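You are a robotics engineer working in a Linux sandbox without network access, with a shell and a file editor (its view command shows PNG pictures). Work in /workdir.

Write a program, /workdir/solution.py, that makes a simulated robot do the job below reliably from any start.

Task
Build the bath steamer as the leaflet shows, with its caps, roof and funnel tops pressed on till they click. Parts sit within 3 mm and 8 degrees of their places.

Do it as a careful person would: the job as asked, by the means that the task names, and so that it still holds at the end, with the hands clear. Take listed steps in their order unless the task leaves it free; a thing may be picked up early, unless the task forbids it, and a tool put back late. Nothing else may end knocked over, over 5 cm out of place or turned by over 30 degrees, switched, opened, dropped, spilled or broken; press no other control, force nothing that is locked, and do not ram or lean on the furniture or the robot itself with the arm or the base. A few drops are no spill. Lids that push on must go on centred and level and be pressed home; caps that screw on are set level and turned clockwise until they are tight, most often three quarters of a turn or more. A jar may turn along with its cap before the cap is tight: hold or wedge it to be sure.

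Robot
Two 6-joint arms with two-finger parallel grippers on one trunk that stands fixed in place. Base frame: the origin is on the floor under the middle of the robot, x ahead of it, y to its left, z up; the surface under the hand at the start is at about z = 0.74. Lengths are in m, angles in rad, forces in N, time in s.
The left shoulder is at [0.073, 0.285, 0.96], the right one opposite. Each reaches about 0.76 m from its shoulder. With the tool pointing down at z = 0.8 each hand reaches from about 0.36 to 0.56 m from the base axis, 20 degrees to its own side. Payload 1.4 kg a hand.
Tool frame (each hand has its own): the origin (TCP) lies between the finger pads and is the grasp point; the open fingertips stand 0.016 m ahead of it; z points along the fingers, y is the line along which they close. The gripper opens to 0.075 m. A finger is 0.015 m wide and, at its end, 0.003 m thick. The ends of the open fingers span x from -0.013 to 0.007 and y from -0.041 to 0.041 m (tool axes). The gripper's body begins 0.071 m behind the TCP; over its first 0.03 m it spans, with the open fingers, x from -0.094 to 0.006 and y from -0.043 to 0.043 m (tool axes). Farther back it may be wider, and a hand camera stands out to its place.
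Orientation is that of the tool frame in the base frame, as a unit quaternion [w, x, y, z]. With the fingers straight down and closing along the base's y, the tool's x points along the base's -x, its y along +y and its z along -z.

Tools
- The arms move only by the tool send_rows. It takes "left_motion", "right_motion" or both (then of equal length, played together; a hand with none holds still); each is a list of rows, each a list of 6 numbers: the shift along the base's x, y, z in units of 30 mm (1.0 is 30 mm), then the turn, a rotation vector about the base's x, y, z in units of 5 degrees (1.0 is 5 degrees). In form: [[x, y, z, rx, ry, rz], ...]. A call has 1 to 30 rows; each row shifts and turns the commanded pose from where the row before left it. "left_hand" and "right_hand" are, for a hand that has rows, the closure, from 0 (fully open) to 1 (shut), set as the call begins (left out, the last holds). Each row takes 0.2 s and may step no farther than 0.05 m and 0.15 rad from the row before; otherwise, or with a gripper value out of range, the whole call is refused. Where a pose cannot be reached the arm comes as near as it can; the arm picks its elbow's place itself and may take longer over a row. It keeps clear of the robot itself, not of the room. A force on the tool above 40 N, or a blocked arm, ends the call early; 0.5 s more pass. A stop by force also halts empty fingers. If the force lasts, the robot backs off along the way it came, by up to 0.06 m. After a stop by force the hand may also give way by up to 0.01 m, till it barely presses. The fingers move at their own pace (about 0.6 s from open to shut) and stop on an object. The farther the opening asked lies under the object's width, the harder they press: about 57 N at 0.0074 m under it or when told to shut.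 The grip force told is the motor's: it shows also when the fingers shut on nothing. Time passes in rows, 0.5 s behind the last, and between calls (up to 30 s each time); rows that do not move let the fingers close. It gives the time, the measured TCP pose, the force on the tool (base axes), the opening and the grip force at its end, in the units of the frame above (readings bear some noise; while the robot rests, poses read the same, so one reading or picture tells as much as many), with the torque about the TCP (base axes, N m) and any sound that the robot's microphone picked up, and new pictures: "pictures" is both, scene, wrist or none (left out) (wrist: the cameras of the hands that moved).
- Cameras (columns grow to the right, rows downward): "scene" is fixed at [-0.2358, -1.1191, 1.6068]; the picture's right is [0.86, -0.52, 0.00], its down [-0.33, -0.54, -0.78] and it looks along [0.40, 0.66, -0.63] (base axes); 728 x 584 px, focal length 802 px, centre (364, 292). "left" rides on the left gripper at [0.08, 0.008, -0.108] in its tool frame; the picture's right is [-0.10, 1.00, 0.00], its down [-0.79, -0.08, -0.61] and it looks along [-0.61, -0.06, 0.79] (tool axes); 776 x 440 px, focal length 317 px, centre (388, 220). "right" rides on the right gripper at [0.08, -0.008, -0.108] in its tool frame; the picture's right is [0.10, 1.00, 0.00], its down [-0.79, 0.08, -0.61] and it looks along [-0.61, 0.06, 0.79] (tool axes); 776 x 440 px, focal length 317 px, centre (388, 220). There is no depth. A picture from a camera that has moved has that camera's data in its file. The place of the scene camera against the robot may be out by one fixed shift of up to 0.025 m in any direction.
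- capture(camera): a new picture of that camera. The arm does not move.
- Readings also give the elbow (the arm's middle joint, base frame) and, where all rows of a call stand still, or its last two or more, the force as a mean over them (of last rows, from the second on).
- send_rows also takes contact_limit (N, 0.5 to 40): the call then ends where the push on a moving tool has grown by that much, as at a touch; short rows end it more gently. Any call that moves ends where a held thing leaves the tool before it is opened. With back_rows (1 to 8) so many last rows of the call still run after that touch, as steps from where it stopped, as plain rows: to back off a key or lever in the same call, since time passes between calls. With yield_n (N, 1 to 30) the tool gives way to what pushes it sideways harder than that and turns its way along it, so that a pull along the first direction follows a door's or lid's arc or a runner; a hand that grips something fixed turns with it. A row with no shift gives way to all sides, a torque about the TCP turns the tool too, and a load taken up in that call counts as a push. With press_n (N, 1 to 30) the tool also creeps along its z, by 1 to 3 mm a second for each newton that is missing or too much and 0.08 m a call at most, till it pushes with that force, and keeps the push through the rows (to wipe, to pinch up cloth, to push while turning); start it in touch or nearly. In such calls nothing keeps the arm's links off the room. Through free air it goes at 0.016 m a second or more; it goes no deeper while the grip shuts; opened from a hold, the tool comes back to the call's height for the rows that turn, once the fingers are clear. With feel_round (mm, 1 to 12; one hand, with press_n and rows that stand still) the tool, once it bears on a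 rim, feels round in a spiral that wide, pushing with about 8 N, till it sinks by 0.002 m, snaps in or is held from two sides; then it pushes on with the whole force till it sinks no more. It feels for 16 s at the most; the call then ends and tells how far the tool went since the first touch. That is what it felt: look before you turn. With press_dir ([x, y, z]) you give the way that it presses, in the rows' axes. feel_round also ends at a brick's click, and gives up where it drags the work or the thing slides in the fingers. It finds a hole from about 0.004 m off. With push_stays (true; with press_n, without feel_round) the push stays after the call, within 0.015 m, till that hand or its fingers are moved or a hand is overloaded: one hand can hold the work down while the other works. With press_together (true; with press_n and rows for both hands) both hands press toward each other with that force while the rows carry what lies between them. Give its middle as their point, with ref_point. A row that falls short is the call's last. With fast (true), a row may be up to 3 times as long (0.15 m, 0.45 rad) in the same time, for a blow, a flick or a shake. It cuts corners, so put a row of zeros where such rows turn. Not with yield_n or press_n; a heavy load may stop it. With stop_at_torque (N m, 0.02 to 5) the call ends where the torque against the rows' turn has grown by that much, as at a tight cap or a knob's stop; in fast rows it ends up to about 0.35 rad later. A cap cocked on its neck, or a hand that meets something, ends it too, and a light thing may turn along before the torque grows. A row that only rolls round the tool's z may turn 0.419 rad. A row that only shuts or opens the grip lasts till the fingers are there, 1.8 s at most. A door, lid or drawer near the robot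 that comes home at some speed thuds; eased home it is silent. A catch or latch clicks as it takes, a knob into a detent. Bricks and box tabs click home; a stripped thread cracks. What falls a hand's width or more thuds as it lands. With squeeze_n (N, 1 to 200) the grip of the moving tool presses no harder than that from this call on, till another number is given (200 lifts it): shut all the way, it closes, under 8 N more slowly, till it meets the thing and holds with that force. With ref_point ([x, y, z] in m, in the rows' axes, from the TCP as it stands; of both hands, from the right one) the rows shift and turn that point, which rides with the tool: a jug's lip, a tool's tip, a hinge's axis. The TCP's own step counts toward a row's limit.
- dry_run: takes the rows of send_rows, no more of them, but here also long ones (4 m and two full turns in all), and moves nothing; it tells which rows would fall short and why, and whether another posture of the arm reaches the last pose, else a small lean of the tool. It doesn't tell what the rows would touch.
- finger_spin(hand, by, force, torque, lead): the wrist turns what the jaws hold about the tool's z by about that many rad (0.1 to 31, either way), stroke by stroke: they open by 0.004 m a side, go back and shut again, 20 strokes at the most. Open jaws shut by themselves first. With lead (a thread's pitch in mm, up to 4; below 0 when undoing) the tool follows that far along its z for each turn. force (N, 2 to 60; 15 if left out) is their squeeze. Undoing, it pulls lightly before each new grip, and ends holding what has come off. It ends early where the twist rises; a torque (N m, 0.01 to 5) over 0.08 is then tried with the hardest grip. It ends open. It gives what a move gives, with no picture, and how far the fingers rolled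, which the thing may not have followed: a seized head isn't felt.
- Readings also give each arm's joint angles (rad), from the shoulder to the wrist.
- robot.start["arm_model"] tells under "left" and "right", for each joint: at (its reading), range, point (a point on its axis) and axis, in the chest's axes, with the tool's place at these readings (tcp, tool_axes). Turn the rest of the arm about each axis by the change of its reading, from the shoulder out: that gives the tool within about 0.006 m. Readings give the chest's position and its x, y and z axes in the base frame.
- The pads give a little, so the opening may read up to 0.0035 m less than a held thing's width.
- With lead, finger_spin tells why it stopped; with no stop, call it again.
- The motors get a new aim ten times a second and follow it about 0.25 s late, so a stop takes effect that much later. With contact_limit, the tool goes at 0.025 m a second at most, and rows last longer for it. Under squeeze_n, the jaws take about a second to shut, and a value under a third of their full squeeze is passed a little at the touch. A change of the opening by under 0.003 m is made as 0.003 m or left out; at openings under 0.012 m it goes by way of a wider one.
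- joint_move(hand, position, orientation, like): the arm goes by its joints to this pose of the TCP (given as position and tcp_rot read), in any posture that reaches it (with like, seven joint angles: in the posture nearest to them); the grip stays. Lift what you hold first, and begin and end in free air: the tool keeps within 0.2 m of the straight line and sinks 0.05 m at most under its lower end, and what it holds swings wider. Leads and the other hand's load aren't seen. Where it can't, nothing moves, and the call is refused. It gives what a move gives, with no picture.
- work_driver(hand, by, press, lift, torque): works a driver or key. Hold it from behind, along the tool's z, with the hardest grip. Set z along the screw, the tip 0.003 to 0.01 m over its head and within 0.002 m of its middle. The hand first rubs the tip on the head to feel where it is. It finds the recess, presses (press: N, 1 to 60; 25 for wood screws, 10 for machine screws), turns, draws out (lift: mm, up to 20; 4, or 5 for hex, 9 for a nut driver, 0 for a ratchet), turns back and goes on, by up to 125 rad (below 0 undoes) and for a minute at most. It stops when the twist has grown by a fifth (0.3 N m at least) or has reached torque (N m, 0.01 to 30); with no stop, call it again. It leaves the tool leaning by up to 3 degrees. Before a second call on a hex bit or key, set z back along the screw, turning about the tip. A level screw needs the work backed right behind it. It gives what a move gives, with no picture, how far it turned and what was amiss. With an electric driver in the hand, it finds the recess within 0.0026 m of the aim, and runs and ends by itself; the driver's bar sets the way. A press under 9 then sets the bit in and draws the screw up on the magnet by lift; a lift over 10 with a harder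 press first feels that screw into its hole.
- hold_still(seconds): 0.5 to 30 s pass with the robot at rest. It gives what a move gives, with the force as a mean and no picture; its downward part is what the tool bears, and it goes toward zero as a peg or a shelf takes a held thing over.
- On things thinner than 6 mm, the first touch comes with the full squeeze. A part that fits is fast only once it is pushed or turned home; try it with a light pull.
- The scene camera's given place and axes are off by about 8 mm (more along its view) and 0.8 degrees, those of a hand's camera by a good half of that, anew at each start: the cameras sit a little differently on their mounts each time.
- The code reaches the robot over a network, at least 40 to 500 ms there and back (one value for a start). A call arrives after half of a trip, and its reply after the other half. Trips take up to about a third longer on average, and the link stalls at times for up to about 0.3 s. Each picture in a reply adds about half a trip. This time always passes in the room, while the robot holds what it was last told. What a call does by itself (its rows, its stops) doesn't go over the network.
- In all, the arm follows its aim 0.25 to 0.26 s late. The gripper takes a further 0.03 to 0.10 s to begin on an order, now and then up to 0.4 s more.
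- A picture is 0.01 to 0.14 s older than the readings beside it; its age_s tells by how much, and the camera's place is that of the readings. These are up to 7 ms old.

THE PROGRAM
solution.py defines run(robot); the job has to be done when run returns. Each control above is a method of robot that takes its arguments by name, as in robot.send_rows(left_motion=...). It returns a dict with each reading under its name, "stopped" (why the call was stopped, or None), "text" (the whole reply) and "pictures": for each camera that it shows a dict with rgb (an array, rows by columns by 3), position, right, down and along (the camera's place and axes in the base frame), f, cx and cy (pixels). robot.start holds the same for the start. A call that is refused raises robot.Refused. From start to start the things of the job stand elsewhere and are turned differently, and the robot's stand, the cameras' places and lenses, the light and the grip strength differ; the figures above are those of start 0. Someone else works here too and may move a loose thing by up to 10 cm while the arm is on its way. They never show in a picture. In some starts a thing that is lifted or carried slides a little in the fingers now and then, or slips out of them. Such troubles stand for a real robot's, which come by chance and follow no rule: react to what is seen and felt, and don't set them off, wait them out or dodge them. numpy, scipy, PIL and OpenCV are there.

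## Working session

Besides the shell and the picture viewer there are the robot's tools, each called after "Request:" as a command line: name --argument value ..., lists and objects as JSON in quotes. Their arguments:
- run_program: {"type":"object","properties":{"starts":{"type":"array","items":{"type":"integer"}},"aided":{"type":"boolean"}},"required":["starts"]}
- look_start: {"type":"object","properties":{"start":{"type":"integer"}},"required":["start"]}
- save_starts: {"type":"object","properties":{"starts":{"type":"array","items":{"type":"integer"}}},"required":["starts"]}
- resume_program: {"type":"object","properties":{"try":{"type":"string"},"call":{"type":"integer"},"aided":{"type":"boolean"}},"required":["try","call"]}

Start 0 reads:
clock: 0.0
left_position: [0.2726, -0.0089, 0.9706]
left_tcp_rot: [-0.001, 0.003, 1.0, -0.004]
left_force: [-0.6, 0.7, -0.8]
left_torque: [0.04, 0.01, 0.02]
left_grip_width: 0.0749
left_gripper_force: 0.0
left_joint angles: [0.874, 0.511, 0.0, 1.218, 1.408, 1.564, 0.869]
left_elbow: [0.156, 0.1852, 1.1901]
right_position: [0.2405, -0.3137, 0.9698]
right_tcp_rot: [0.002, -0.003, 1.0, 0.001]
right_force: [-0.1, -0.3, 0.7]
right_torque: [-0.01, -0.05, 0.02]
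right_grip_width: 0.0749
right_gripper_force: 0.1
right_joint angles: [-0.061, -0.183, 0.0, 2.032, 1.29, 1.569, -0.068]
right_elbow: [0.0319, -0.2979, 1.2198]
chest position: [-0.0001, 0.0, 0.96]
chest axes: [[1.0, 0.0, 0.0], [0.0, 1.0, 0.0], [0.0, 0.0, 1.0]]
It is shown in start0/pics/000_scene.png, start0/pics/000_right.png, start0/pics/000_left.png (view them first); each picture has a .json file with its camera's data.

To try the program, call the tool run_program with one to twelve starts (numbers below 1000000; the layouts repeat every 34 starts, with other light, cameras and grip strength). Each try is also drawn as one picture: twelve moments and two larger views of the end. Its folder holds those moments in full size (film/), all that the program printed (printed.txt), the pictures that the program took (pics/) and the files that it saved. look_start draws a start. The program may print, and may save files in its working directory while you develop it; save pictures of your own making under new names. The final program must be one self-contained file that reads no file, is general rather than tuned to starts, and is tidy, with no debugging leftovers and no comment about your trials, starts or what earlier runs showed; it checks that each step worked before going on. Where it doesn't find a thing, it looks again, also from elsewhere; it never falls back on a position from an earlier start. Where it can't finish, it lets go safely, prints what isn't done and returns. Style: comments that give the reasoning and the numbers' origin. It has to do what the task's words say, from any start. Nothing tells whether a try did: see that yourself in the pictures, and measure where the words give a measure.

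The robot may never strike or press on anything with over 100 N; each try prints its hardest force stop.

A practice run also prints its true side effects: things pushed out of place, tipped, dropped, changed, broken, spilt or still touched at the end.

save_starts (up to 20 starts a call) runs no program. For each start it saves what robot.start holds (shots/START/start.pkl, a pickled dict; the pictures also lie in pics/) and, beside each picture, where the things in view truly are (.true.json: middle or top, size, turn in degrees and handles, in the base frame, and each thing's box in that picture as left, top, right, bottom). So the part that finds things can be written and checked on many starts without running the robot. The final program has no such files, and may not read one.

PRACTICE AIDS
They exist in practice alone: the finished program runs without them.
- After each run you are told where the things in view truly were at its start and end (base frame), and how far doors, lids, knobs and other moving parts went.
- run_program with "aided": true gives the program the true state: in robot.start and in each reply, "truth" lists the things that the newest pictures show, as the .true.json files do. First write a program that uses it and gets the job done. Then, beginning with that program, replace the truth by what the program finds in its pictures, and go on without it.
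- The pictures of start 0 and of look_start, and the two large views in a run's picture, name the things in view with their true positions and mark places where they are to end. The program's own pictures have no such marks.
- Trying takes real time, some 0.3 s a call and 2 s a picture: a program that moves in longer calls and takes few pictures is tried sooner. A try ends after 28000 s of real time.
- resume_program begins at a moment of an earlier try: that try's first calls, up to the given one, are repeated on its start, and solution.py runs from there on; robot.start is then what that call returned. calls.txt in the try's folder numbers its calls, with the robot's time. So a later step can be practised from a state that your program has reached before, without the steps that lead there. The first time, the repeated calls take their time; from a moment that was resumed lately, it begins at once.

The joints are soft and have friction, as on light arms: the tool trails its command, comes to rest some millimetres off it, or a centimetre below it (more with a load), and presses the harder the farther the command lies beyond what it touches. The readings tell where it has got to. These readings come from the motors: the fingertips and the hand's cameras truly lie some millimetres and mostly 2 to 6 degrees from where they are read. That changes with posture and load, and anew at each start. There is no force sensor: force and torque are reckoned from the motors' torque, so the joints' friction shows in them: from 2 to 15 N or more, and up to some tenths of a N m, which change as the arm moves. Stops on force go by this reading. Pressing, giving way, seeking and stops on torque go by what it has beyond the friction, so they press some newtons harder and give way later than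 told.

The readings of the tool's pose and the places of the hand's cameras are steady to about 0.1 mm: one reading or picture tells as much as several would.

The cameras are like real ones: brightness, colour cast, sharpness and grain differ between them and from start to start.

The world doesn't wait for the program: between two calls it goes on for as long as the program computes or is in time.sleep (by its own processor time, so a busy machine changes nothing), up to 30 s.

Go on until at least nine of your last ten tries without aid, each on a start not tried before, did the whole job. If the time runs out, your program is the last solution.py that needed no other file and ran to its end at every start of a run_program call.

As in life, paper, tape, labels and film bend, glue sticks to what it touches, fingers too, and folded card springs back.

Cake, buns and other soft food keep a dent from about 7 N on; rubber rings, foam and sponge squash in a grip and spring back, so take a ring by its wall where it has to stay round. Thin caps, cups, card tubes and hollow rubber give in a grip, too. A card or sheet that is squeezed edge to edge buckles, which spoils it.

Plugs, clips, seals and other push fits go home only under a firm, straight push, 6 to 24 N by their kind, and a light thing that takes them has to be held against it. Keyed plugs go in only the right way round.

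```bash
cd /workdir; ls -laR . | head -50; cat start0/pics/*.json; nproc; free -g; python3 -c "import cv2,scipy,numpy;print(cv2.__version__,scipy.__version__,numpy.__version__)"
```

```text
.:
total 16
drwxr-xr-x  4 agent agent 4096 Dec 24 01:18 .
drwxr-xr-x 22 root  root  4096 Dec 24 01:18 ..
drwxr-xr-x  2 agent agent 4096 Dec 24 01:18 pics
drwxr-xr-x  3 agent agent 4096 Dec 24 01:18 start0

./pics:
total 8
drwxr-xr-x 2 agent agent 4096 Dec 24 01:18 .
drwxr-xr-x 4 agent agent 4096 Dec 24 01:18 ..

./start0:
total 12
drwxr-xr-x 3 agent agent 4096 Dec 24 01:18 .
drwxr-xr-x 4 agent agent 4096 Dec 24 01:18 ..
drwxr-xr-x 2 agent agent 4096 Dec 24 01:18 pics

./start0/pics:
total 1528
drwxr-xr-x 2 agent agent   4096 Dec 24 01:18 .
drwxr-xr-x 3 agent agent   4096 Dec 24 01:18 ..
-rw-r--r-- 1 agent agent    200 Jan  1  1970 000_left.json
-rw-r--r-- 1 agent agent 400015 Jan  1  1970 000_left.png
-rw-r--r-- 1 agent agent    199 Jan  1  1970 000_right.json
-rw-r--r-- 1 agent agent 435473 Jan  1  1970 000_right.png
-rw-r--r-- 1 agent agent    197 Jan  1  1970 000_scene.json
-rw-r--r-- 1 agent agent 702066 Jan  1  1970 000_scene.png
{"position": [0.1932, 0.0005, 1.0792], "right": [0.1026, 0.9947, -0.0072], "down": [0.7878, -0.0768, 0.6111], "along": [0.6073, -0.0683, -0.7916], "f": 316.8, "cx": 388.0, "cy": 220.0, "age_s": 0.027}{"position": [0.1603, -0.3222, 1.0769], "right": [-0.1046, 0.9945, 0.0026], "down": [0.7848, 0.0808, 0.6144], "along": [0.6109, 0.0663, -0.7889], "f": 316.8, "cx": 388.0, "cy": 220.0, "age_s": 0.038}{"position": [-0.2358, -1.1191, 1.6068], "right": [0.8558, -0.5174, 0.0], "down": [-0.3264, -0.54, -0.7758], "along": [0.4014, 0.6639, -0.631], "f": 802.3, "cx": 364.0, "cy": 292.0, "age_s": 0.066}2
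               total        used        free      shared  buff/cache   available
Mem:               3           0           3           0           0           3
Swap:              0           0           0
4.12.0 1.16.1 2.3.5
```

View /workdir/start0/pics/000_scene.png

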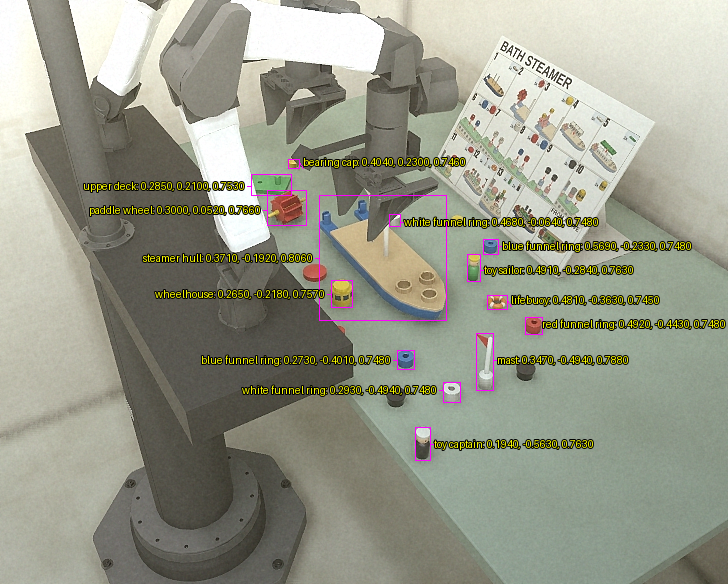

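View /workdir/start0/pics/000_right.png

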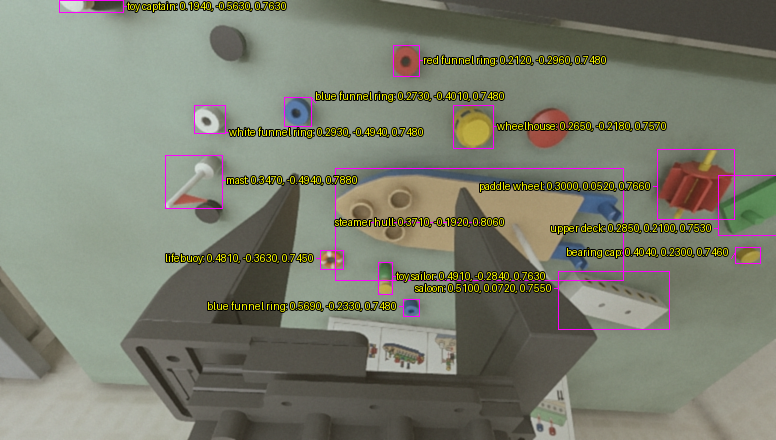

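View /workdir/start0/pics/000_left.png

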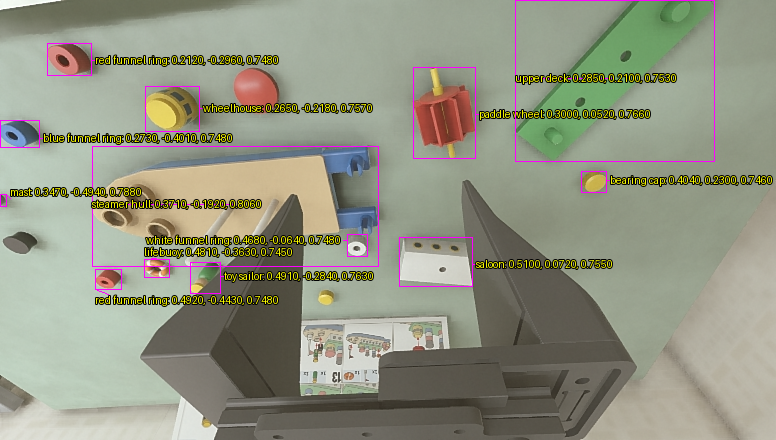

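Request:
save_starts --starts '[0,1,2,3,4,5,6,7,8,9,10,11,12,13,14,15,16,17,18,19]'

```text
shots/0: start.pkl, pics/000_scene.true.json, pics/000_right.true.json, pics/000_left.true.json
shots/1: start.pkl, pics/000_scene.true.json, pics/000_right.true.json, pics/000_left.true.json
shots/2: start.pkl, pics/000_scene.true.json, pics/000_right.true.json, pics/000_left.true.json
shots/3: start.pkl, pics/000_scene.true.json, pics/000_right.true.json, pics/000_left.true.json
shots/4: start.pkl, pics/000_scene.true.json, pics/000_right.true.json, pics/000_left.true.json
shots/5: start.pkl, pics/000_scene.true.json, pics/000_right.true.json, pics/000_left.true.json
shots/6: start.pkl, pics/000_scene.true.json, pics/000_right.true.json, pics/000_left.true.json
shots/7: start.pkl, pics/000_scene.true.json, pics/000_right.true.json, pics/000_left.true.json
shots/8: start.pkl, pics/000_scene.true.json, pics/000_right.true.json, pics/000_left.true.json
shots/9: start.pkl, pics/000_scene.true.json, pics/000_right.true.json, pics/000_left.true.json
shots/10: start.pkl, pics/000_scene.true.json, pics/000_right.true.json, pics/000_left.true.json
shots/11: start.pkl, pics/000_scene.true.json, pics/000_right.true.json, pics/000_left.true.json
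shots/12: start.pkl, pics/000_scene.true.json, pics/000_right.true.json, pics/000_left.true.json
shots/13: start.pkl, pics/000_scene.true.json, pics/000_right.true.json, pics/000_left.true.json
shots/14: start.pkl, pics/000_scene.true.json, pics/000_right.true.json, pics/000_left.true.json
shots/15: start.pkl, pics/000_scene.true.json, pics/000_right.true.json, pics/000_left.true.json
shots/16: start.pkl, pics/000_scene.true.json, pics/000_right.true.json, pics/000_left.true.json
shots/17: start.pkl, pics/000_scene.true.json, pics/000_right.true.json, pics/000_left.true.json
shots/18: start.pkl, pics/000_scene.true.json, pics/000_right.true.json, pics/000_left.true.json
shots/19: start.pkl, pics/000_scene.true.json, pics/000_right.true.json, pics/000_left.true.json
```

Request:
look_start --start 1

```text
clock: 0.0
left_position: [0.2645, 0.071, 0.9986]
left_tcp_rot: [0.003, 0.003, 1.0, 0.002]
left_force: [-0.8, -0.1, -0.8]
left_torque: [-0.01, 0.0, -0.01]
left_grip_width: 0.0751
left_gripper_force: 0.0
left_joint angles: [0.747, 0.255, 0.0, 1.463, 1.422, 1.576, 0.742]
left_elbow: [0.1229, 0.2412, 1.216]
right_position: [0.3123, -0.242, 1.0312]
right_tcp_rot: [0.003, -0.002, 1.0, 0.004]
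right_force: [0.4, -0.6, 0.0]
right_torque: [0.03, 0.01, -0.02]
right_grip_width: 0.0751
right_gripper_force: 0.1
right_joint angles: [0.19, 0.126, 0.0, 1.485, 1.522, 1.566, 0.187]
right_elbow: [0.112, -0.29, 1.2221]
chest position: [0.0, 0.0, 0.9602]
chest axes: [[1.0, -0.0002, 0.0], [0.0002, 1.0, 0.0], [0.0, 0.0, 1.0]]
pictures: runs/002_start1/pics/000_scene.png, runs/002_start1/pics/000_right.png, runs/002_start1/pics/000_left.png
```

```bash
cd /workdir; cat shots/0/pics/000_scene.true.json; echo; cat shots/0/pics/000_left.true.json; echo; python3 -c "
import pickle
d=pickle.load(open('shots/0/start.pkl','rb'))
for k,v in d.items():
    if k!='pictures': print(k,v)
    else:
        for c,p in v.items(): print(c,{a:(b if a!='rgb' else b.shape) for a,b in p.items()})
"; ls shots/0/pics
```

```text
{"time_s": 0.0, "things": [{"name": "steamer hull", "centre": [0.371, -0.192, 0.806], "size": [0.328, 0.1, 0.132], "yaw": -91.0, "tilt": 0, "foot_top_z": [0.74, 0.872], "box": [319, 195, 446, 320]}, {"name": "paddle wheel", "centre": [0.3, 0.052, 0.766], "size": [0.052, 0.09, 0.052], "yaw": -79.0, "tilt": 0, "foot_top_z": [0.74, 0.792], "box": [267, 190, 306, 225]}, {"name": "saloon", "centre": [0.51, 0.072, 0.755], "size": [0.16, 0.052, 0.03], "yaw": -103.0, "tilt": 0, "foot_top_z": [0.74, 0.77]}, {"name": "upper deck", "centre": [0.285, 0.21, 0.753], "size": [0.173, 0.058, 0.027], "yaw": 140.0, "tilt": 0, "foot_top_z": [0.74, 0.767], "box": [251, 174, 291, 195]}, {"name": "wheelhouse", "centre": [0.265, -0.218, 0.757], "size": [0.036, 0.036, 0.034], "yaw": 24.0, "tilt": 0, "foot_top_z": [0.74, 0.774], "box": [331, 280, 352, 307]}, {"name": "lifebuoy", "centre": [0.481, -0.363, 0.745], "size": [0.032, 0.032, 0.01], "yaw": -177.0, "tilt": 0, "foot_top_z": [0.74, 0.75], "box":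 [487, 295, 507, 309]}, {"name": "red funnel ring", "centre": [0.212, -0.296, 0.748], "size": [0.025, 0.025, 0.016], "yaw": 99.0, "tilt": 0, "foot_top_z": [0.74, 0.756]}, {"name": "blue funnel ring", "centre": [0.273, -0.401, 0.748], "size": [0.025, 0.025, 0.016], "yaw": -9.0, "tilt": 0, "foot_top_z": [0.74, 0.756], "box": [397, 350, 414, 369]}, {"name": "white funnel ring", "centre": [0.468, -0.064, 0.748], "size": [0.025, 0.025, 0.016], "yaw": 37.0, "tilt": 0, "foot_top_z": [0.74, 0.756], "box": [389, 214, 400, 226]}, {"name": "white funnel ring", "centre": [0.293, -0.494, 0.748], "size": [0.025, 0.025, 0.016], "yaw": 63.0, "tilt": 0, "foot_top_z": [0.74, 0.756], "box": [443, 382, 460, 402]}, {"name": "blue funnel ring", "centre": [0.569, -0.233, 0.748], "size": [0.025, 0.025, 0.016], "yaw": 34.0, "tilt": 0, "foot_top_z": [0.74, 0.756], "box": [483, 239, 498, 254]}, {"name": "red funnel ring", "centre": [0.492, -0.443, 0.748], "size": [0.025, 0.025, 0.016], "yaw": -118.0, "tilt": 0, "foot_top_z": [0.74, 0.756], "box": [525, 317, 542, 334]}, {"name": "toy captain", "centre": [0.194, -0.563, 0.763], "size": [0.02, 0.02, 0.047], "yaw": 11.0, "tilt": 0, "foot_top_z": [0.74, 0.787], "box": [415, 427, 430, 460]}, {"name": "toy sailor", "centre": [0.491, -0.284, 0.763], "size": [0.02, 0.02, 0.047], "yaw": 21.0, "tilt": 0, "foot_top_z": [0.74, 0.787], "box": [467, 254, 480, 281]}, {"name": "mast", "centre": [0.347, -0.494, 0.788], "size": [0.04, 0.02, 0.097], "yaw": -87.0, "tilt": 0, "foot_top_z": [0.74, 0.837], "box": [476, 333, 493, 390]}, {"name": "bearing cap", "centre": [0.404, 0.23, 0.746], "size": [0.023, 0.023, 0.012], "yaw": 113.0, "tilt": 0, "foot_top_z": [0.74, 0.752], "box": [288, 159, 299, 168]}]}
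{"time_s": 0.0, "things": [{"name": "steamer hull", "centre": [0.371, -0.192, 0.806], "size": [0.328, 0.1, 0.132], "yaw": -91.0, "tilt": 0, "foot_top_z": [0.74, 0.872], "box": [92, 146, 378, 266]}, {"name": "paddle wheel", "centre": [0.3, 0.052, 0.766], "size": [0.052, 0.09, 0.052], "yaw": -79.0, "tilt": 0, "foot_top_z": [0.74, 0.792], "box": [413, 67, 475, 158]}, {"name": "saloon", "centre": [0.51, 0.072, 0.755], "size": [0.16, 0.052, 0.03], "yaw": -103.0, "tilt": 0, "foot_top_z": [0.74, 0.77], "box": [399, 237, 472, 286]}, {"name": "upper deck", "centre": [0.285, 0.21, 0.753], "size": [0.173, 0.058, 0.027], "yaw": 140.0, "tilt": 0, "foot_top_z": [0.74, 0.767], "box": [515, 0, 714, 161]}, {"name": "wheelhouse", "centre": [0.265, -0.218, 0.757], "size": [0.036, 0.036, 0.034], "yaw": 24.0, "tilt": 0, "foot_top_z": [0.74, 0.774], "box": [145, 86, 199, 131]}, {"name": "lifebuoy", "centre": [0.481, -0.363, 0.745], "size": [0.032, 0.032, 0.01], "yaw": -177.0, "tilt": 0, "foot_top_z": [0.74, 0.75], "box": [144, 259, 169, 277]}, {"name": "red funnel ring", "centre": [0.212, -0.296, 0.748], "size": [0.025, 0.025, 0.016], "yaw": 99.0, "tilt": 0, "foot_top_z": [0.74, 0.756], "box": [47, 43, 91, 75]}, {"name": "blue funnel ring", "centre": [0.273, -0.401, 0.748], "size": [0.025, 0.025, 0.016], "yaw": -9.0, "tilt": 0, "foot_top_z": [0.74, 0.756], "box": [0, 120, 39, 147]}, {"name": "white funnel ring", "centre": [0.468, -0.064, 0.748], "size": [0.025, 0.025, 0.016], "yaw": 37.0, "tilt": 0, "foot_top_z": [0.74, 0.756], "box": [347, 234, 367, 256]}, {"name": "white funnel ring", "centre": [0.293, -0.494, 0.748], "size": [0.025, 0.025, 0.016], "yaw": 63.0, "tilt": 0, "foot_top_z": [0.74, 0.756]}, {"name": "blue funnel ring", "centre": [0.569, -0.233, 0.748], "size": [0.025, 0.025, 0.016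], "yaw": 34.0, "tilt": 0, "foot_top_z": [0.74, 0.756]}, {"name": "red funnel ring", "centre": [0.492, -0.443, 0.748], "size": [0.025, 0.025, 0.016], "yaw": -118.0, "tilt": 0, "foot_top_z": [0.74, 0.756], "box": [95, 269, 121, 289]}, {"name": "toy captain", "centre": [0.194, -0.563, 0.763], "size": [0.02, 0.02, 0.047], "yaw": 11.0, "tilt": 0, "foot_top_z": [0.74, 0.787]}, {"name": "toy sailor", "centre": [0.491, -0.284, 0.763], "size": [0.02, 0.02, 0.047], "yaw": 21.0, "tilt": 0, "foot_top_z": [0.74, 0.787], "box": [190, 262, 220, 293]}, {"name": "mast", "centre": [0.347, -0.494, 0.788], "size": [0.04, 0.02, 0.097], "yaw": -87.0, "tilt": 0, "foot_top_z": [0.74, 0.837], "box": [0, 194, 6, 206]}, {"name": "bearing cap", "centre": [0.404, 0.23, 0.746], "size": [0.023, 0.023, 0.012], "yaw": 113.0, "tilt": 0, "foot_top_z": [0.74, 0.752], "box": [581, 171, 606, 192]}]}
stopped None
text clock: 0.0
left_position: [0.2726, -0.0089, 0.9706]
left_tcp_rot: [-0.001, 0.003, 1.0, -0.004]
left_force: [-0.6, 0.7, -0.8]
left_torque: [0.04, 0.01, 0.02]
left_grip_width: 0.0749
left_gripper_force: 0.0
left_joint angles: [0.874, 0.511, 0.0, 1.218, 1.408, 1.564, 0.869]
left_elbow: [0.156, 0.1852, 1.1901]
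right_position: [0.2405, -0.3137, 0.9698]
right_tcp_rot: [0.002, -0.003, 1.0, 0.001]
right_force: [-0.1, -0.3, 0.7]
right_torque: [-0.01, -0.05, 0.02]
right_grip_width: 0.0749
right_gripper_force: 0.1
right_joint angles: [-0.061, -0.183, 0.0, 2.032, 1.29, 1.569, -0.068]
right_elbow: [0.0319, -0.2979, 1.2198]
chest position: [-0.0001, 0.0, 0.96]
chest axes: [[1.0, 0.0, 0.0], [0.0, 1.0, 0.0], [0.0, 0.0, 1.0]]
clock 0.0
left_position [0.2726, -0.0089, 0.9706]
left_tcp_rot [-0.001, 0.003, 1.0, -0.004]
left_force [-0.6, 0.7, -0.8]
left_torque [0.04, 0.01, 0.02]
left_grip_width 0.0749
left_gripper_force 0.0
left_joint angles [0.874, 0.511, 0.0, 1.218, 1.408, 1.564, 0.869]
left_elbow [0.156, 0.1852, 1.1901]
right_position [0.2405, -0.3137, 0.9698]
right_tcp_rot [0.002, -0.003, 1.0, 0.001]
right_force [-0.1, -0.3, 0.7]
right_torque [-0.01, -0.05, 0.02]
right_grip_width 0.0749
right_gripper_force 0.1
right_joint angles [-0.061, -0.183, 0.0, 2.032, 1.29, 1.569, -0.068]
right_elbow [0.0319, -0.2979, 1.2198]
chest position [-0.0001, 0.0, 0.96]
chest axes [[1.0, 0.0, 0.0], [0.0, 1.0, 0.0], [0.0, 0.0, 1.0]]
scene {'position': array([-0.2358, -1.1191,  1.6068]), 'right': array([ 0.8558, -0.5174,  0.    ]), 'down': array([-0.3264, -0.54  , -0.7758]), 'along': array([ 0.4014,  0.6639, -0.631 ]), 'f': 802.3, 'cx': 364.0, 'cy': 292.0, 'age_s': 0.066, 'rgb': (584, 728, 3)}
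right {'position': array([ 0.1603, -0.3222,  1.0769]), 'right': array([-0.1046,  0.9945,  0.0026]), 'down': array([0.7848, 0.0808, 0.6144]), 'along': array([ 0.6109,  0.0663, -0.7889]), 'f': 316.8, 'cx': 388.0, 'cy': 220.0, 'age_s': 0.038, 'rgb': (440, 776, 3)}
left {'position': array([1.9320e-01, 5.0000e-04, 1.0792e+00]), 'right': array([ 0.1026,  0.9947, -0.0072]), 'down': array([ 0.7878, -0.0768,  0.6111]), 'along': array([ 0.6073, -0.0683, -0.7916]), 'f': 316.8, 'cx': 388.0, 'cy': 220.0, 'age_s': 0.027, 'rgb': (440, 776, 3)}
arm_model {'left': {'at': [0.87528, 0.51138, 0.0, 1.21754, 1.40796, 1.56399, 0.86987], 'range': [[-2.58309, 3.01942], [-1.53589, 2.05949], [0.0, 0.0], [0.03491, 3.05433], [-1.53589, 1.53589], [0.03491, 3.10669], [-2.05949, 2.05949]], 'point': [[0.06, 0.3, -0.0409], [0.0728, 0.2846, 0.0], [0.0728, 0.2846, 0.0], [0.1556, 0.1854, 0.2302], [0.3167, -0.0075, 0.2509], [0.3423, -0.0381, 0.1771], [0.3169, -0.0081, 0.1416]], 'axis': [[0.0, 0.0, -1.0], [0.7677, 0.6408, 0.0], [0.0, 0.0, 0.0], [0.7677, 0.6408, 0.0], [0.7677, 0.6408, 0.0], [0.6408, -0.7677, 0.0047], [0.0021, 0.0079, 1.0]], 'slides': [False, False, False, False, False, False, False], 'tcp': [0.2726, -0.0089, 0.0107], 'tool_axes': [[-1.0, 0.0054, 0.0021], [0.0053, 1.0, -0.008], [-0.0021, -0.0079, -1.0]]}, 'right': {'at': [-0.06074, -0.18274, 0.0, 2.03104, 1.29067, 1.5687, -0.06772], 'range': [[-2.58309, 3.01942], [-1.53589, 2.05949], [0.0, 0.0], [0.03491, 3.05433], [-1.53589, 1.53589], [0.03491, 3.10669], [-2.05949, 2.05949]], 'point': [[0.06, -0.3, -0.0409], [0.08, -0.3012, 0.0], [0.08, -0.3012, 0.0], [0.0321, -0.2983, 0.2596], [0.2837, -0.3136, 0.2502], [0.3233, -0.316, 0.1763], [0.284, -0.3135, 0.1409]], 'axis': [[0.0, 0.0, 1.0], [0.0607, 0.9982, 0.0], [0.0, 0.0, 0.0], [0.0607, 0.9982, 0.0],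 [0.0607, 0.9982, 0.0], [-0.9982, 0.0607, -0.0027], [0.0028, 0.0019, -1.0]], 'slides': [False, False, False, False, False, False, False], 'tcp': [0.2403, -0.3136, 0.0098], 'tool_axes': [[-1.0, -0.007, -0.0029], [-0.007, 1.0, 0.0019], [0.0028, 0.0019, -1.0]]}}
000_left.json
000_left.png
000_left.true.json
000_right.json
000_right.png
000_right.true.json
000_scene.json
000_scene.png
000_scene.true.json
```

View /workdir/runs/002_start1/pics/000_scene.png

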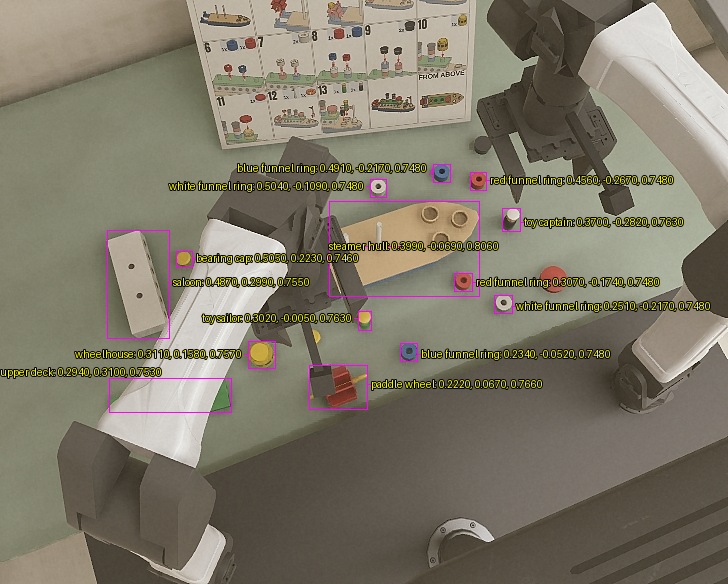

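Request:
save_starts --starts '[20,21,22,23,24,25,26,27,28,29,30,31,32,33]'

```text
shots/20: start.pkl, pics/000_scene.true.json, pics/000_right.true.json, pics/000_left.true.json
shots/21: start.pkl, pics/000_scene.true.json, pics/000_right.true.json, pics/000_left.true.json
shots/22: start.pkl, pics/000_scene.true.json, pics/000_right.true.json, pics/000_left.true.json
shots/23: start.pkl, pics/000_scene.true.json, pics/000_right.true.json, pics/000_left.true.json
shots/24: start.pkl, pics/000_scene.true.json, pics/000_right.true.json, pics/000_left.true.json
shots/25: start.pkl, pics/000_scene.true.json, pics/000_right.true.json, pics/000_left.true.json
shots/26: start.pkl, pics/000_scene.true.json, pics/000_right.true.json, pics/000_left.true.json
shots/27: start.pkl, pics/000_scene.true.json, pics/000_right.true.json, pics/000_left.true.json
shots/28: start.pkl, pics/000_scene.true.json, pics/000_right.true.json, pics/000_left.true.json
shots/29: start.pkl, pics/000_scene.true.json, pics/000_right.true.json, pics/000_left.true.json
shots/30: start.pkl, pics/000_scene.true.json, pics/000_right.true.json, pics/000_left.true.json
shots/31: start.pkl, pics/000_scene.true.json, pics/000_right.true.json, pics/000_left.true.json
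shots/32: start.pkl, pics/000_scene.true.json, pics/000_right.true.json, pics/000_left.true.json
shots/33: start.pkl, pics/000_scene.true.json, pics/000_right.true.json, pics/000_left.true.json
```

```bash
cd /workdir; mkdir -p v; cat > mont.py <<'E'
import cv2,numpy as np,sys
def mont(ims,cols,scale=1.0):
    ims=[cv2.resize(i,None,fx=scale,fy=scale,interpolation=cv2.INTER_AREA if scale<1 else cv2.INTER_CUBIC) for i in ims]
    h=max(i.shape[0] for i in ims); w=max(i.shape[1] for i in ims)
    rows=(len(ims)+cols-1)//cols
    o=np.zeros((rows*h,cols*w,3),np.uint8)
    for k,i in enumerate(ims):
        o[k//cols*h:k//cols*h+i.shape[0],k%cols*w:k%cols*w+i.shape[1]]=i
    return o
if __name__=='__main__':
    out,cols,scale=sys.argv[1],int(sys.argv[2]),float(sys.argv[3])
    ims=[]
    for f in sys.argv[4:]:
        i=cv2.imread(f); cv2.putText(i,f[-32:],(5,22),0,0.7,(0,0,255),2); ims.append(i)
    cv2.imwrite(out,mont(ims,cols,scale))
E
python3 mont.py v/a.png 4 0.62 $(for i in 2 3 4 5 6 7 8 9 10 11 12 13; do echo shots/$i/pics/000_scene.png; done)
```

```text
(no output)
```

View /workdir/v/a.png

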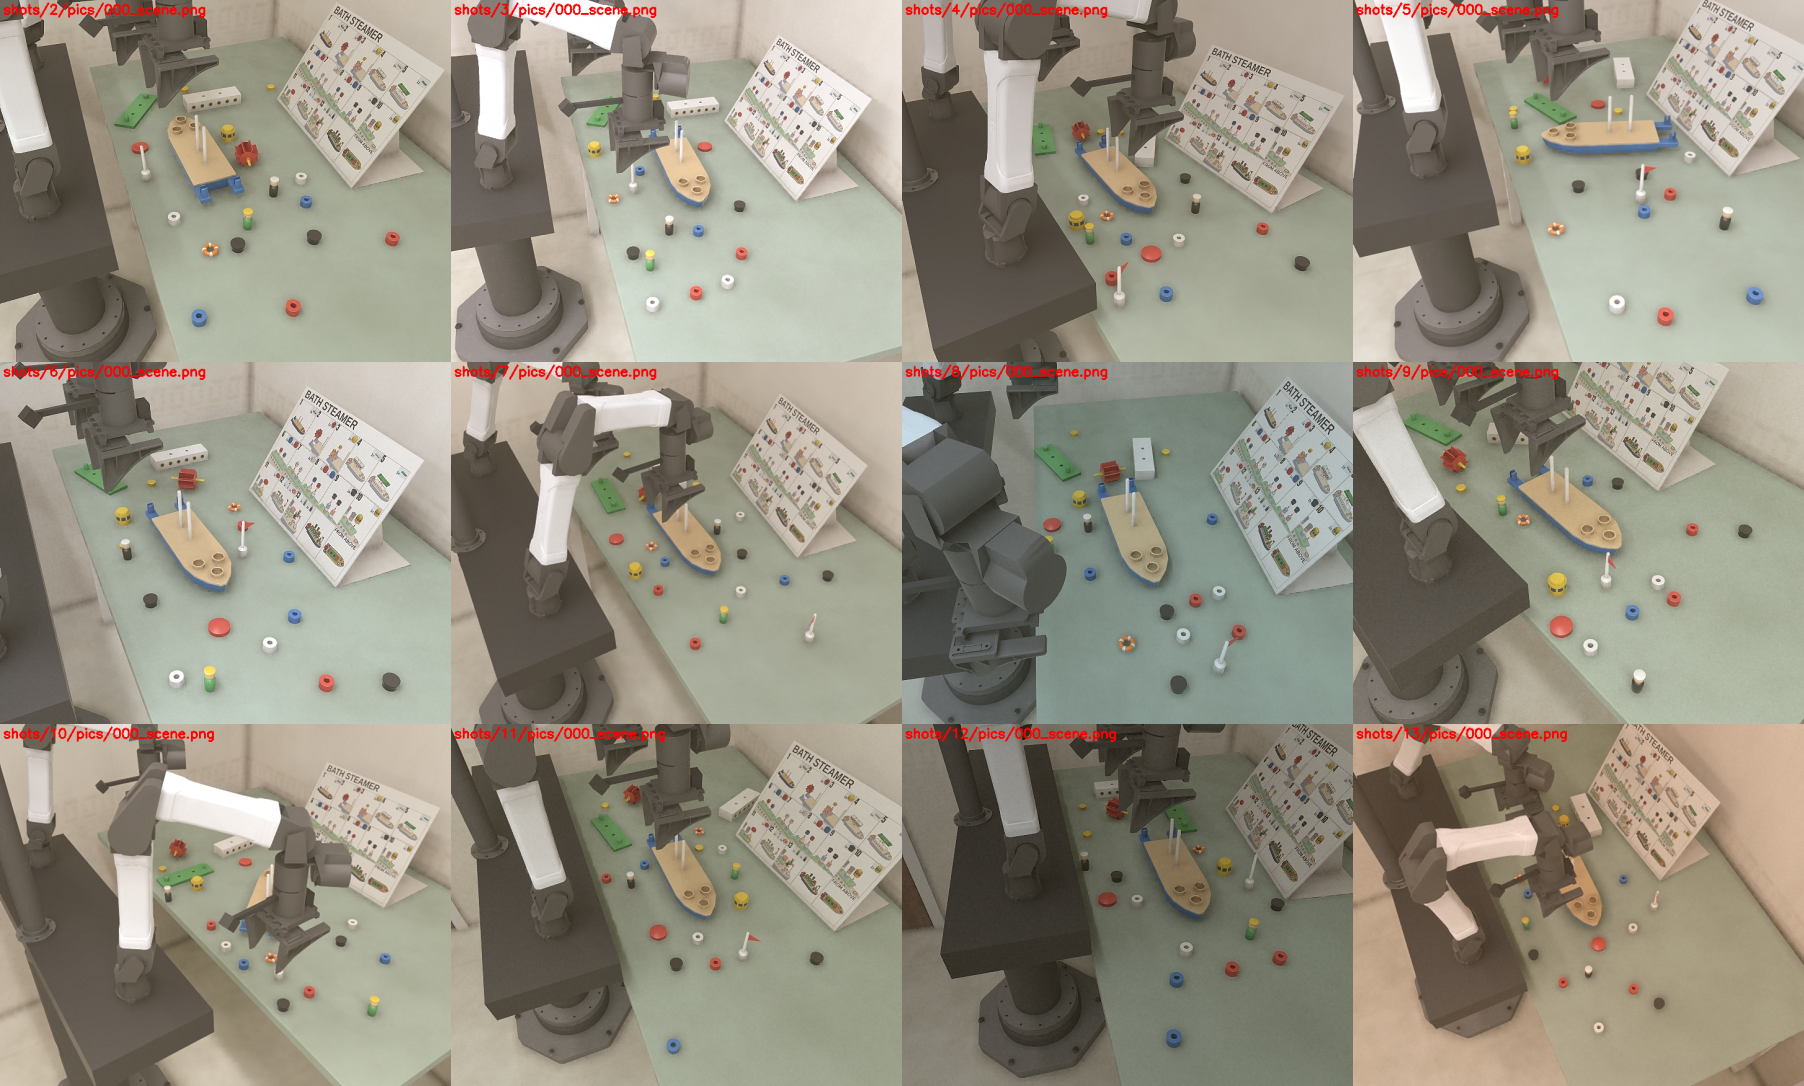

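```bash
cd /workdir; cat > tab.py <<'E'
import json,pickle,numpy as np
from collections import defaultdict
A=defaultdict(list)
for s in range(34):
    th={}
    for c in ['scene','left','right']:
        for t in json.load(open(f'shots/{s}/pics/000_{c}.true.json'))['things']:
            th[(t['name'],tuple(t['centre']))]=t
    d=pickle.load(open(f'shots/{s}/start.pkl','rb'))
    h=[t for t in th.values() if 'hull' in t['name']][0]
    p=d['pictures']
    print(s,len(th),h['centre'],h['yaw'],h['size'],'cam',p['scene']['position'],p['scene']['f'],p['scene']['rgb'].shape,p['left']['f'],p['right']['f'],p['left']['rgb'].shape,d['chest position'])
    for t in th.values(): A[t['name']].append(t)
for n,l in A.items():
    c=np.array([t['centre'] for t in l]); sz=np.array([t['size'] for t in l])
    print(n,len(l),c.min(0),c.max(0),sz.min(0),sz.max(0),set(k for t in l for k in t))
E
python3 tab.py
```

```text
0 16 [0.371, -0.192, 0.806] -91.0 [0.328, 0.1, 0.132] cam [-0.2358 -1.1191  1.6068] 802.3 (584, 728, 3) 316.8 316.8 (440, 776, 3) [-0.0001, 0.0, 0.96]
1 16 [0.399, -0.069, 0.806] -92.0 [0.328, 0.1, 0.132] cam [0.0726 0.0924 1.7807] 676.8 (584, 728, 3) 316.8 316.8 (440, 776, 3) [0.0, 0.0, 0.9602]
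2 16 [0.4, -0.128, 0.806] 91.0 [0.328, 0.1, 0.132] cam [ 0.1822 -0.9252  1.3923] 700.3 (584, 728, 3) 316.8 316.8 (440, 776, 3) [0.0004, -0.0001, 0.96]
3 16 [0.512, -0.226, 0.806] -91.0 [0.328, 0.1, 0.132] cam [ 0.162  -1.2651  1.5478] 802.3 (584, 728, 3) 316.8 316.8 (440, 776, 3) [0.0, 0.0, 0.96]
4 16 [0.403, -0.058, 0.806] -90.0 [0.328, 0.1, 0.132] cam [-0.0237 -0.8525  1.3847] 681.7 (584, 728, 3) 316.8 316.8 (440, 776, 3) [-0.0001, 0.0, 0.96]
5 16 [0.473, -0.176, 0.806] 163.0 [0.328, 0.1, 0.132] cam [ 0.1223 -1.0477  1.3819] 721.0 (584, 728, 3) 316.8 316.8 (440, 776, 3) [0.0001, -0.0001, 0.96]
6 16 [0.478, -0.057, 0.806] -87.0 [0.328, 0.1, 0.132] cam [ 0.1901 -0.8883  1.449 ] 802.3 (584, 728, 3) 316.8 316.8 (440, 776, 3) [-0.0, 0.0, 0.9599]
7 16 [0.493, -0.157, 0.806] -92.0 [0.328, 0.1, 0.132] cam [-0.0214 -1.0576  1.7077] 802.3 (584, 728, 3) 316.8 316.8 (440, 776, 3) [-0.0001, 0.0, 0.9599]
8 16 [0.497, -0.119, 0.806] -83.0 [0.328, 0.1, 0.132] cam [ 0.3659 -0.7908  1.4501] 673.3 (584, 728, 3) 316.8 316.8 (440, 776, 3) [0.0001, 0.0, 0.96]
9 16 [0.397, -0.253, 0.806] -91.0 [0.328, 0.1, 0.132] cam [-0.0988 -0.8628  1.4905] 769.2 (584, 728, 3) 316.8 316.8 (440, 776, 3) [-0.0, 0.0002, 0.96]
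10 16 [0.563, -0.098, 0.806] 41.0 [0.328, 0.1, 0.132] cam [-0.1548 -0.9855  1.5861] 802.3 (584, 728, 3) 316.8 316.8 (440, 776, 3) [0.0002, 0.0001, 0.9597]
11 16 [0.403, -0.158, 0.806] -90.0 [0.328, 0.1, 0.132] cam [ 0.1082 -0.8404  1.4697] 612.6 (584, 728, 3) 316.8 316.8 (440, 776, 3) [0.0, -0.0, 0.9601]
12 16 [0.404, -0.191, 0.806] -90.0 [0.328, 0.1, 0.132] cam [ 0.1134 -0.9205  1.3814] 662.9 (584, 728, 3) 316.8 316.8 (440, 776, 3) [-0.0001, 0.0002, 0.9601]
13 16 [0.412, -0.157, 0.806] -92.0 [0.328, 0.1, 0.132] cam [ 0.0994 -0.8864  1.9906] 781.4 (584, 728, 3) 316.8 316.8 (440, 776, 3) [0.0, 0.0, 0.96]
14 16 [0.405, -0.052, 0.806] -94.0 [0.328, 0.1, 0.132] cam [ 0.1241 -0.7041  1.5428] 639.0 (584, 728, 3) 316.8 316.8 (440, 776, 3) [0.0, 0.0001, 0.96]
15 16 [0.468, -0.147, 0.806] -94.0 [0.328, 0.1, 0.132] cam [ 0.1619 -1.2102  1.5885] 802.3 (584, 728, 3) 316.8 316.8 (440, 776, 3) [-0.0001, -0.0001, 0.96]
16 16 [0.378, -0.199, 0.806] -92.0 [0.328, 0.1, 0.132] cam [ 0.1228 -0.8643  1.4478] 673.5 (584, 728, 3) 316.8 316.8 (440, 776, 3) [-0.0001, -0.0001, 0.9599]
17 16 [0.402, -0.071, 0.806] -89.0 [0.328, 0.1, 0.132] cam [ 0.0171 -0.7993  1.4636] 703.1 (584, 728, 3) 316.8 316.8 (440, 776, 3) [-0.0001, 0.0, 0.96]
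18 16 [0.456, -0.143, 0.806] -88.0 [0.328, 0.1, 0.132] cam [ 0.0341 -0.7308  1.5115] 802.3 (584, 728, 3) 316.8 316.8 (440, 776, 3) [-0.0, -0.0001, 0.9601]
19 16 [0.503, -0.108, 0.806] -90.0 [0.328, 0.1, 0.132] cam [ 0.2923 -0.8205  1.4627] 569.4 (584, 728, 3) 316.8 316.8 (440, 776, 3) [0.0001, -0.0, 0.9599]
20 16 [0.503, -0.158, 0.806] -90.0 [0.328, 0.1, 0.132] cam [ 0.365  -0.8867  1.603 ] 709.3 (584, 728, 3) 316.8 316.8 (440, 776, 3) [0.0001, 0.0001, 0.96]
21 16 [0.476, -0.102, 0.806] -107.0 [0.328, 0.1, 0.132] cam [ 0.2566 -0.6753  1.665 ] 703.8 (584, 728, 3) 316.8 316.8 (440, 776, 3) [0.0001, 0.0, 0.96]
22 16 [0.469, 0.015, 0.806] -82.0 [0.328, 0.1, 0.132] cam [ 0.1557 -0.8358  1.4331] 636.5 (584, 728, 3) 316.8 316.8 (440, 776, 3) [0.0, -0.0001, 0.96]
23 16 [0.614, -0.051, 0.806] -69.0 [0.328, 0.1, 0.132] cam [ 0.3535 -0.8925  1.4072] 617.6 (584, 728, 3) 316.8 316.8 (440, 776, 3) [-0.0001, 0.0001, 0.96]
24 16 [0.503, -0.158, 0.806] -90.0 [0.328, 0.1, 0.132] cam [ 0.2495 -0.7222  1.5261] 693.0 (584, 728, 3) 316.8 316.8 (440, 776, 3) [0.0, 0.0, 0.96]
25 16 [0.469, -0.156, 0.806] 92.0 [0.328, 0.1, 0.132] cam [ 0.197  -1.0073  1.8413] 802.3 (584, 728, 3) 316.8 316.8 (440, 776, 3) [0.0001, 0.0001, 0.96]
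26 16 [0.578, -0.116, 0.806] 47.0 [0.328, 0.1, 0.132] cam [0.0193 0.5457 1.9815] 801.6 (584, 728, 3) 316.8 316.8 (440, 776, 3) [-0.0001, -0.0001, 0.96]
27 16 [0.426, -0.25, 0.806] -92.0 [0.328, 0.1, 0.132] cam [ 0.2747 -0.8299  1.5178] 694.8 (584, 728, 3) 316.8 316.8 (440, 776, 3) [-0.0, 0.0001, 0.96]
28 16 [0.449, -0.137, 0.806] -90.0 [0.328, 0.1, 0.132] cam [ 0.0201 -0.7442  1.5887] 614.0 (584, 728, 3) 316.8 316.8 (440, 776, 3) [0.0, -0.0002, 0.96]
29 16 [0.545, -0.16, 0.806] -91.0 [0.328, 0.1, 0.132] cam [ 0.0576 -0.7307  1.4727] 769.3 (584, 728, 3) 316.8 316.8 (440, 776, 3) [0.0001, -0.0002, 0.9601]
30 16 [0.433, -0.108, 0.806] -96.0 [0.328, 0.1, 0.132] cam [-0.1102  0.309   1.6857] 662.4 (584, 728, 3) 316.8 316.8 (440, 776, 3) [0.0001, 0.0, 0.9599]
31 16 [0.453, -0.098, 0.806] -89.0 [0.328, 0.1, 0.132] cam [ 0.1188 -0.7546  1.5069] 620.6 (584, 728, 3) 316.8 316.8 (440, 776, 3) [0.0001, -0.0, 0.9599]
32 16 [0.453, -0.208, 0.806] -90.0 [0.328, 0.1, 0.132] cam [ 0.0829 -0.7684  1.577 ] 697.9 (584, 728, 3) 316.8 316.8 (440, 776, 3) [-0.0, -0.0001, 0.9598]
33 16 [0.553, -0.208, 0.806] -90.0 [0.328, 0.1, 0.132] cam [-0.0819 -1.2702  2.0169] 802.3 (584, 728, 3) 316.8 316.8 (440, 776, 3) [-0.0001, 0.0002, 0.9598]
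steamer hull 34 [ 0.371 -0.253  0.806] [0.614 0.015 0.806] [0.328 0.1   0.132] [0.328 0.1   0.132] {'yaw', 'box', 'tilt', 'size', 'centre', 'foot_top_z', 'name'}
paddle wheel 34 [ 0.222 -0.171  0.766] [0.725 0.379 0.766] [0.052 0.09  0.052] [0.052 0.09  0.052] {'yaw', 'box', 'tilt', 'size', 'centre', 'foot_top_z', 'name'}
saloon 34 [ 0.31  -0.017  0.755] [0.732 0.39  0.755] [0.16  0.052 0.03 ] [0.16  0.052 0.03 ] {'yaw', 'box', 'tilt', 'size', 'centre', 'foot_top_z', 'name'}
upper deck 34 [ 0.244 -0.103  0.753] [0.652 0.446 0.753] [0.173 0.058 0.027] [0.173 0.058 0.027] {'yaw', 'box', 'tilt', 'size', 'centre', 'foot_top_z', 'name'}
wheelhouse 34 [ 0.225 -0.428  0.757] [0.728 0.401 0.757] [0.036 0.036 0.034] [0.036 0.036 0.034] {'yaw', 'box', 'tilt', 'size', 'centre', 'foot_top_z', 'name'}
lifebuoy 34 [ 0.269 -0.48   0.745] [0.642 0.134 0.745] [0.032 0.032 0.01 ] [0.032 0.032 0.01 ] {'yaw', 'box', 'tilt', 'size', 'centre', 'foot_top_z', 'name'}
red funnel ring 68 [ 0.195 -0.68   0.748] [ 0.675 -0.023  0.748] [0.025 0.025 0.016] [0.025 0.025 0.016] {'yaw', 'box', 'tilt', 'size', 'centre', 'foot_top_z', 'name'}
blue funnel ring 68 [ 0.208 -0.691  0.748] [ 0.695 -0.052  0.748] [0.025 0.025 0.016] [0.025 0.025 0.016] {'yaw', 'box', 'tilt', 'size', 'centre', 'foot_top_z', 'name'}
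white funnel ring 68 [ 0.209 -0.652  0.748] [ 0.755 -0.064  0.748] [0.025 0.025 0.016] [0.025 0.025 0.016] {'yaw', 'box', 'tilt', 'size', 'centre', 'foot_top_z', 'name'}
toy captain 34 [ 0.194 -0.643  0.763] [0.634 0.083 0.763] [0.02  0.02  0.047] [0.02  0.02  0.047] {'yaw', 'box', 'tilt', 'size', 'centre', 'foot_top_z', 'name'}
toy sailor 34 [ 0.231 -0.552  0.763] [0.74  0.048 0.763] [0.02  0.02  0.047] [0.02  0.02  0.047] {'yaw', 'box', 'tilt', 'size', 'centre', 'foot_top_z', 'name'}
mast 34 [ 0.229 -0.596  0.788] [ 0.765 -0.024  0.788] [0.04  0.02  0.097] [0.04  0.02  0.097] {'yaw', 'box', 'tilt', 'size', 'centre', 'foot_top_z', 'name'}
bearing cap 34 [ 0.225 -0.088  0.746] [0.712 0.346 0.746] [0.023 0.023 0.012] [0.023 0.023 0.012] {'yaw', 'box', 'tilt', 'size', 'centre', 'foot_top_z', 'name'}
```

```bash
cd /workdir; cat > geo.py <<'E'
import json,numpy as np,cv2
def load(p):
    d=json.load(open(p[:-4]+'.json')); d={k:np.array(v) if isinstance(v,list) else v for k,v in d.items()}
    d['rgb']=cv2.imread(p)[:,:,::-1].copy(); return d
def ray(c,u,v): return c['along']+c['right']*(u-c['cx'])/c['f']+c['down']*(v-c['cy'])/c['f']
def hit(c,u,v,z):
    r=ray(c,u,v); return c['position']+r*(z-c['position'][2])/r[2]
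E
python3 -c "
from geo import *
c=load('shots/0/pics/000_scene.png')
print(hit(c,441,188,.74),hit(c,571,268,.74))
for z in (.9,.95,1.0): print(hit(c,500,37,z),hit(c,655,123,z))
c=load('shots/1/pics/000_scene.png')
print(hit(c,222,149,.74),hit(c,471,120,.74))
"
python3 mont.py v/a.png 2 1.2 $(for i in 1 30 26 18; do echo shots/$i/pics/000_scene.png; done)
```

```text
[ 0.62349909 -0.00095994  0.74      ] [ 0.66547653 -0.33962654  0.74      ]
[0.95967818 0.25585332 0.9       ] [ 0.94409813 -0.2272776   0.9       ]
[0.87510841 0.15858724 0.95      ] [ 0.86063052 -0.29036634  0.95      ]
[0.79053865 0.06132116 1.        ] [ 0.77716291 -0.35345508  1.        ]
[0.67890202 0.10940622 0.74      ] [ 0.57094174 -0.30760763  0.74      ]
```

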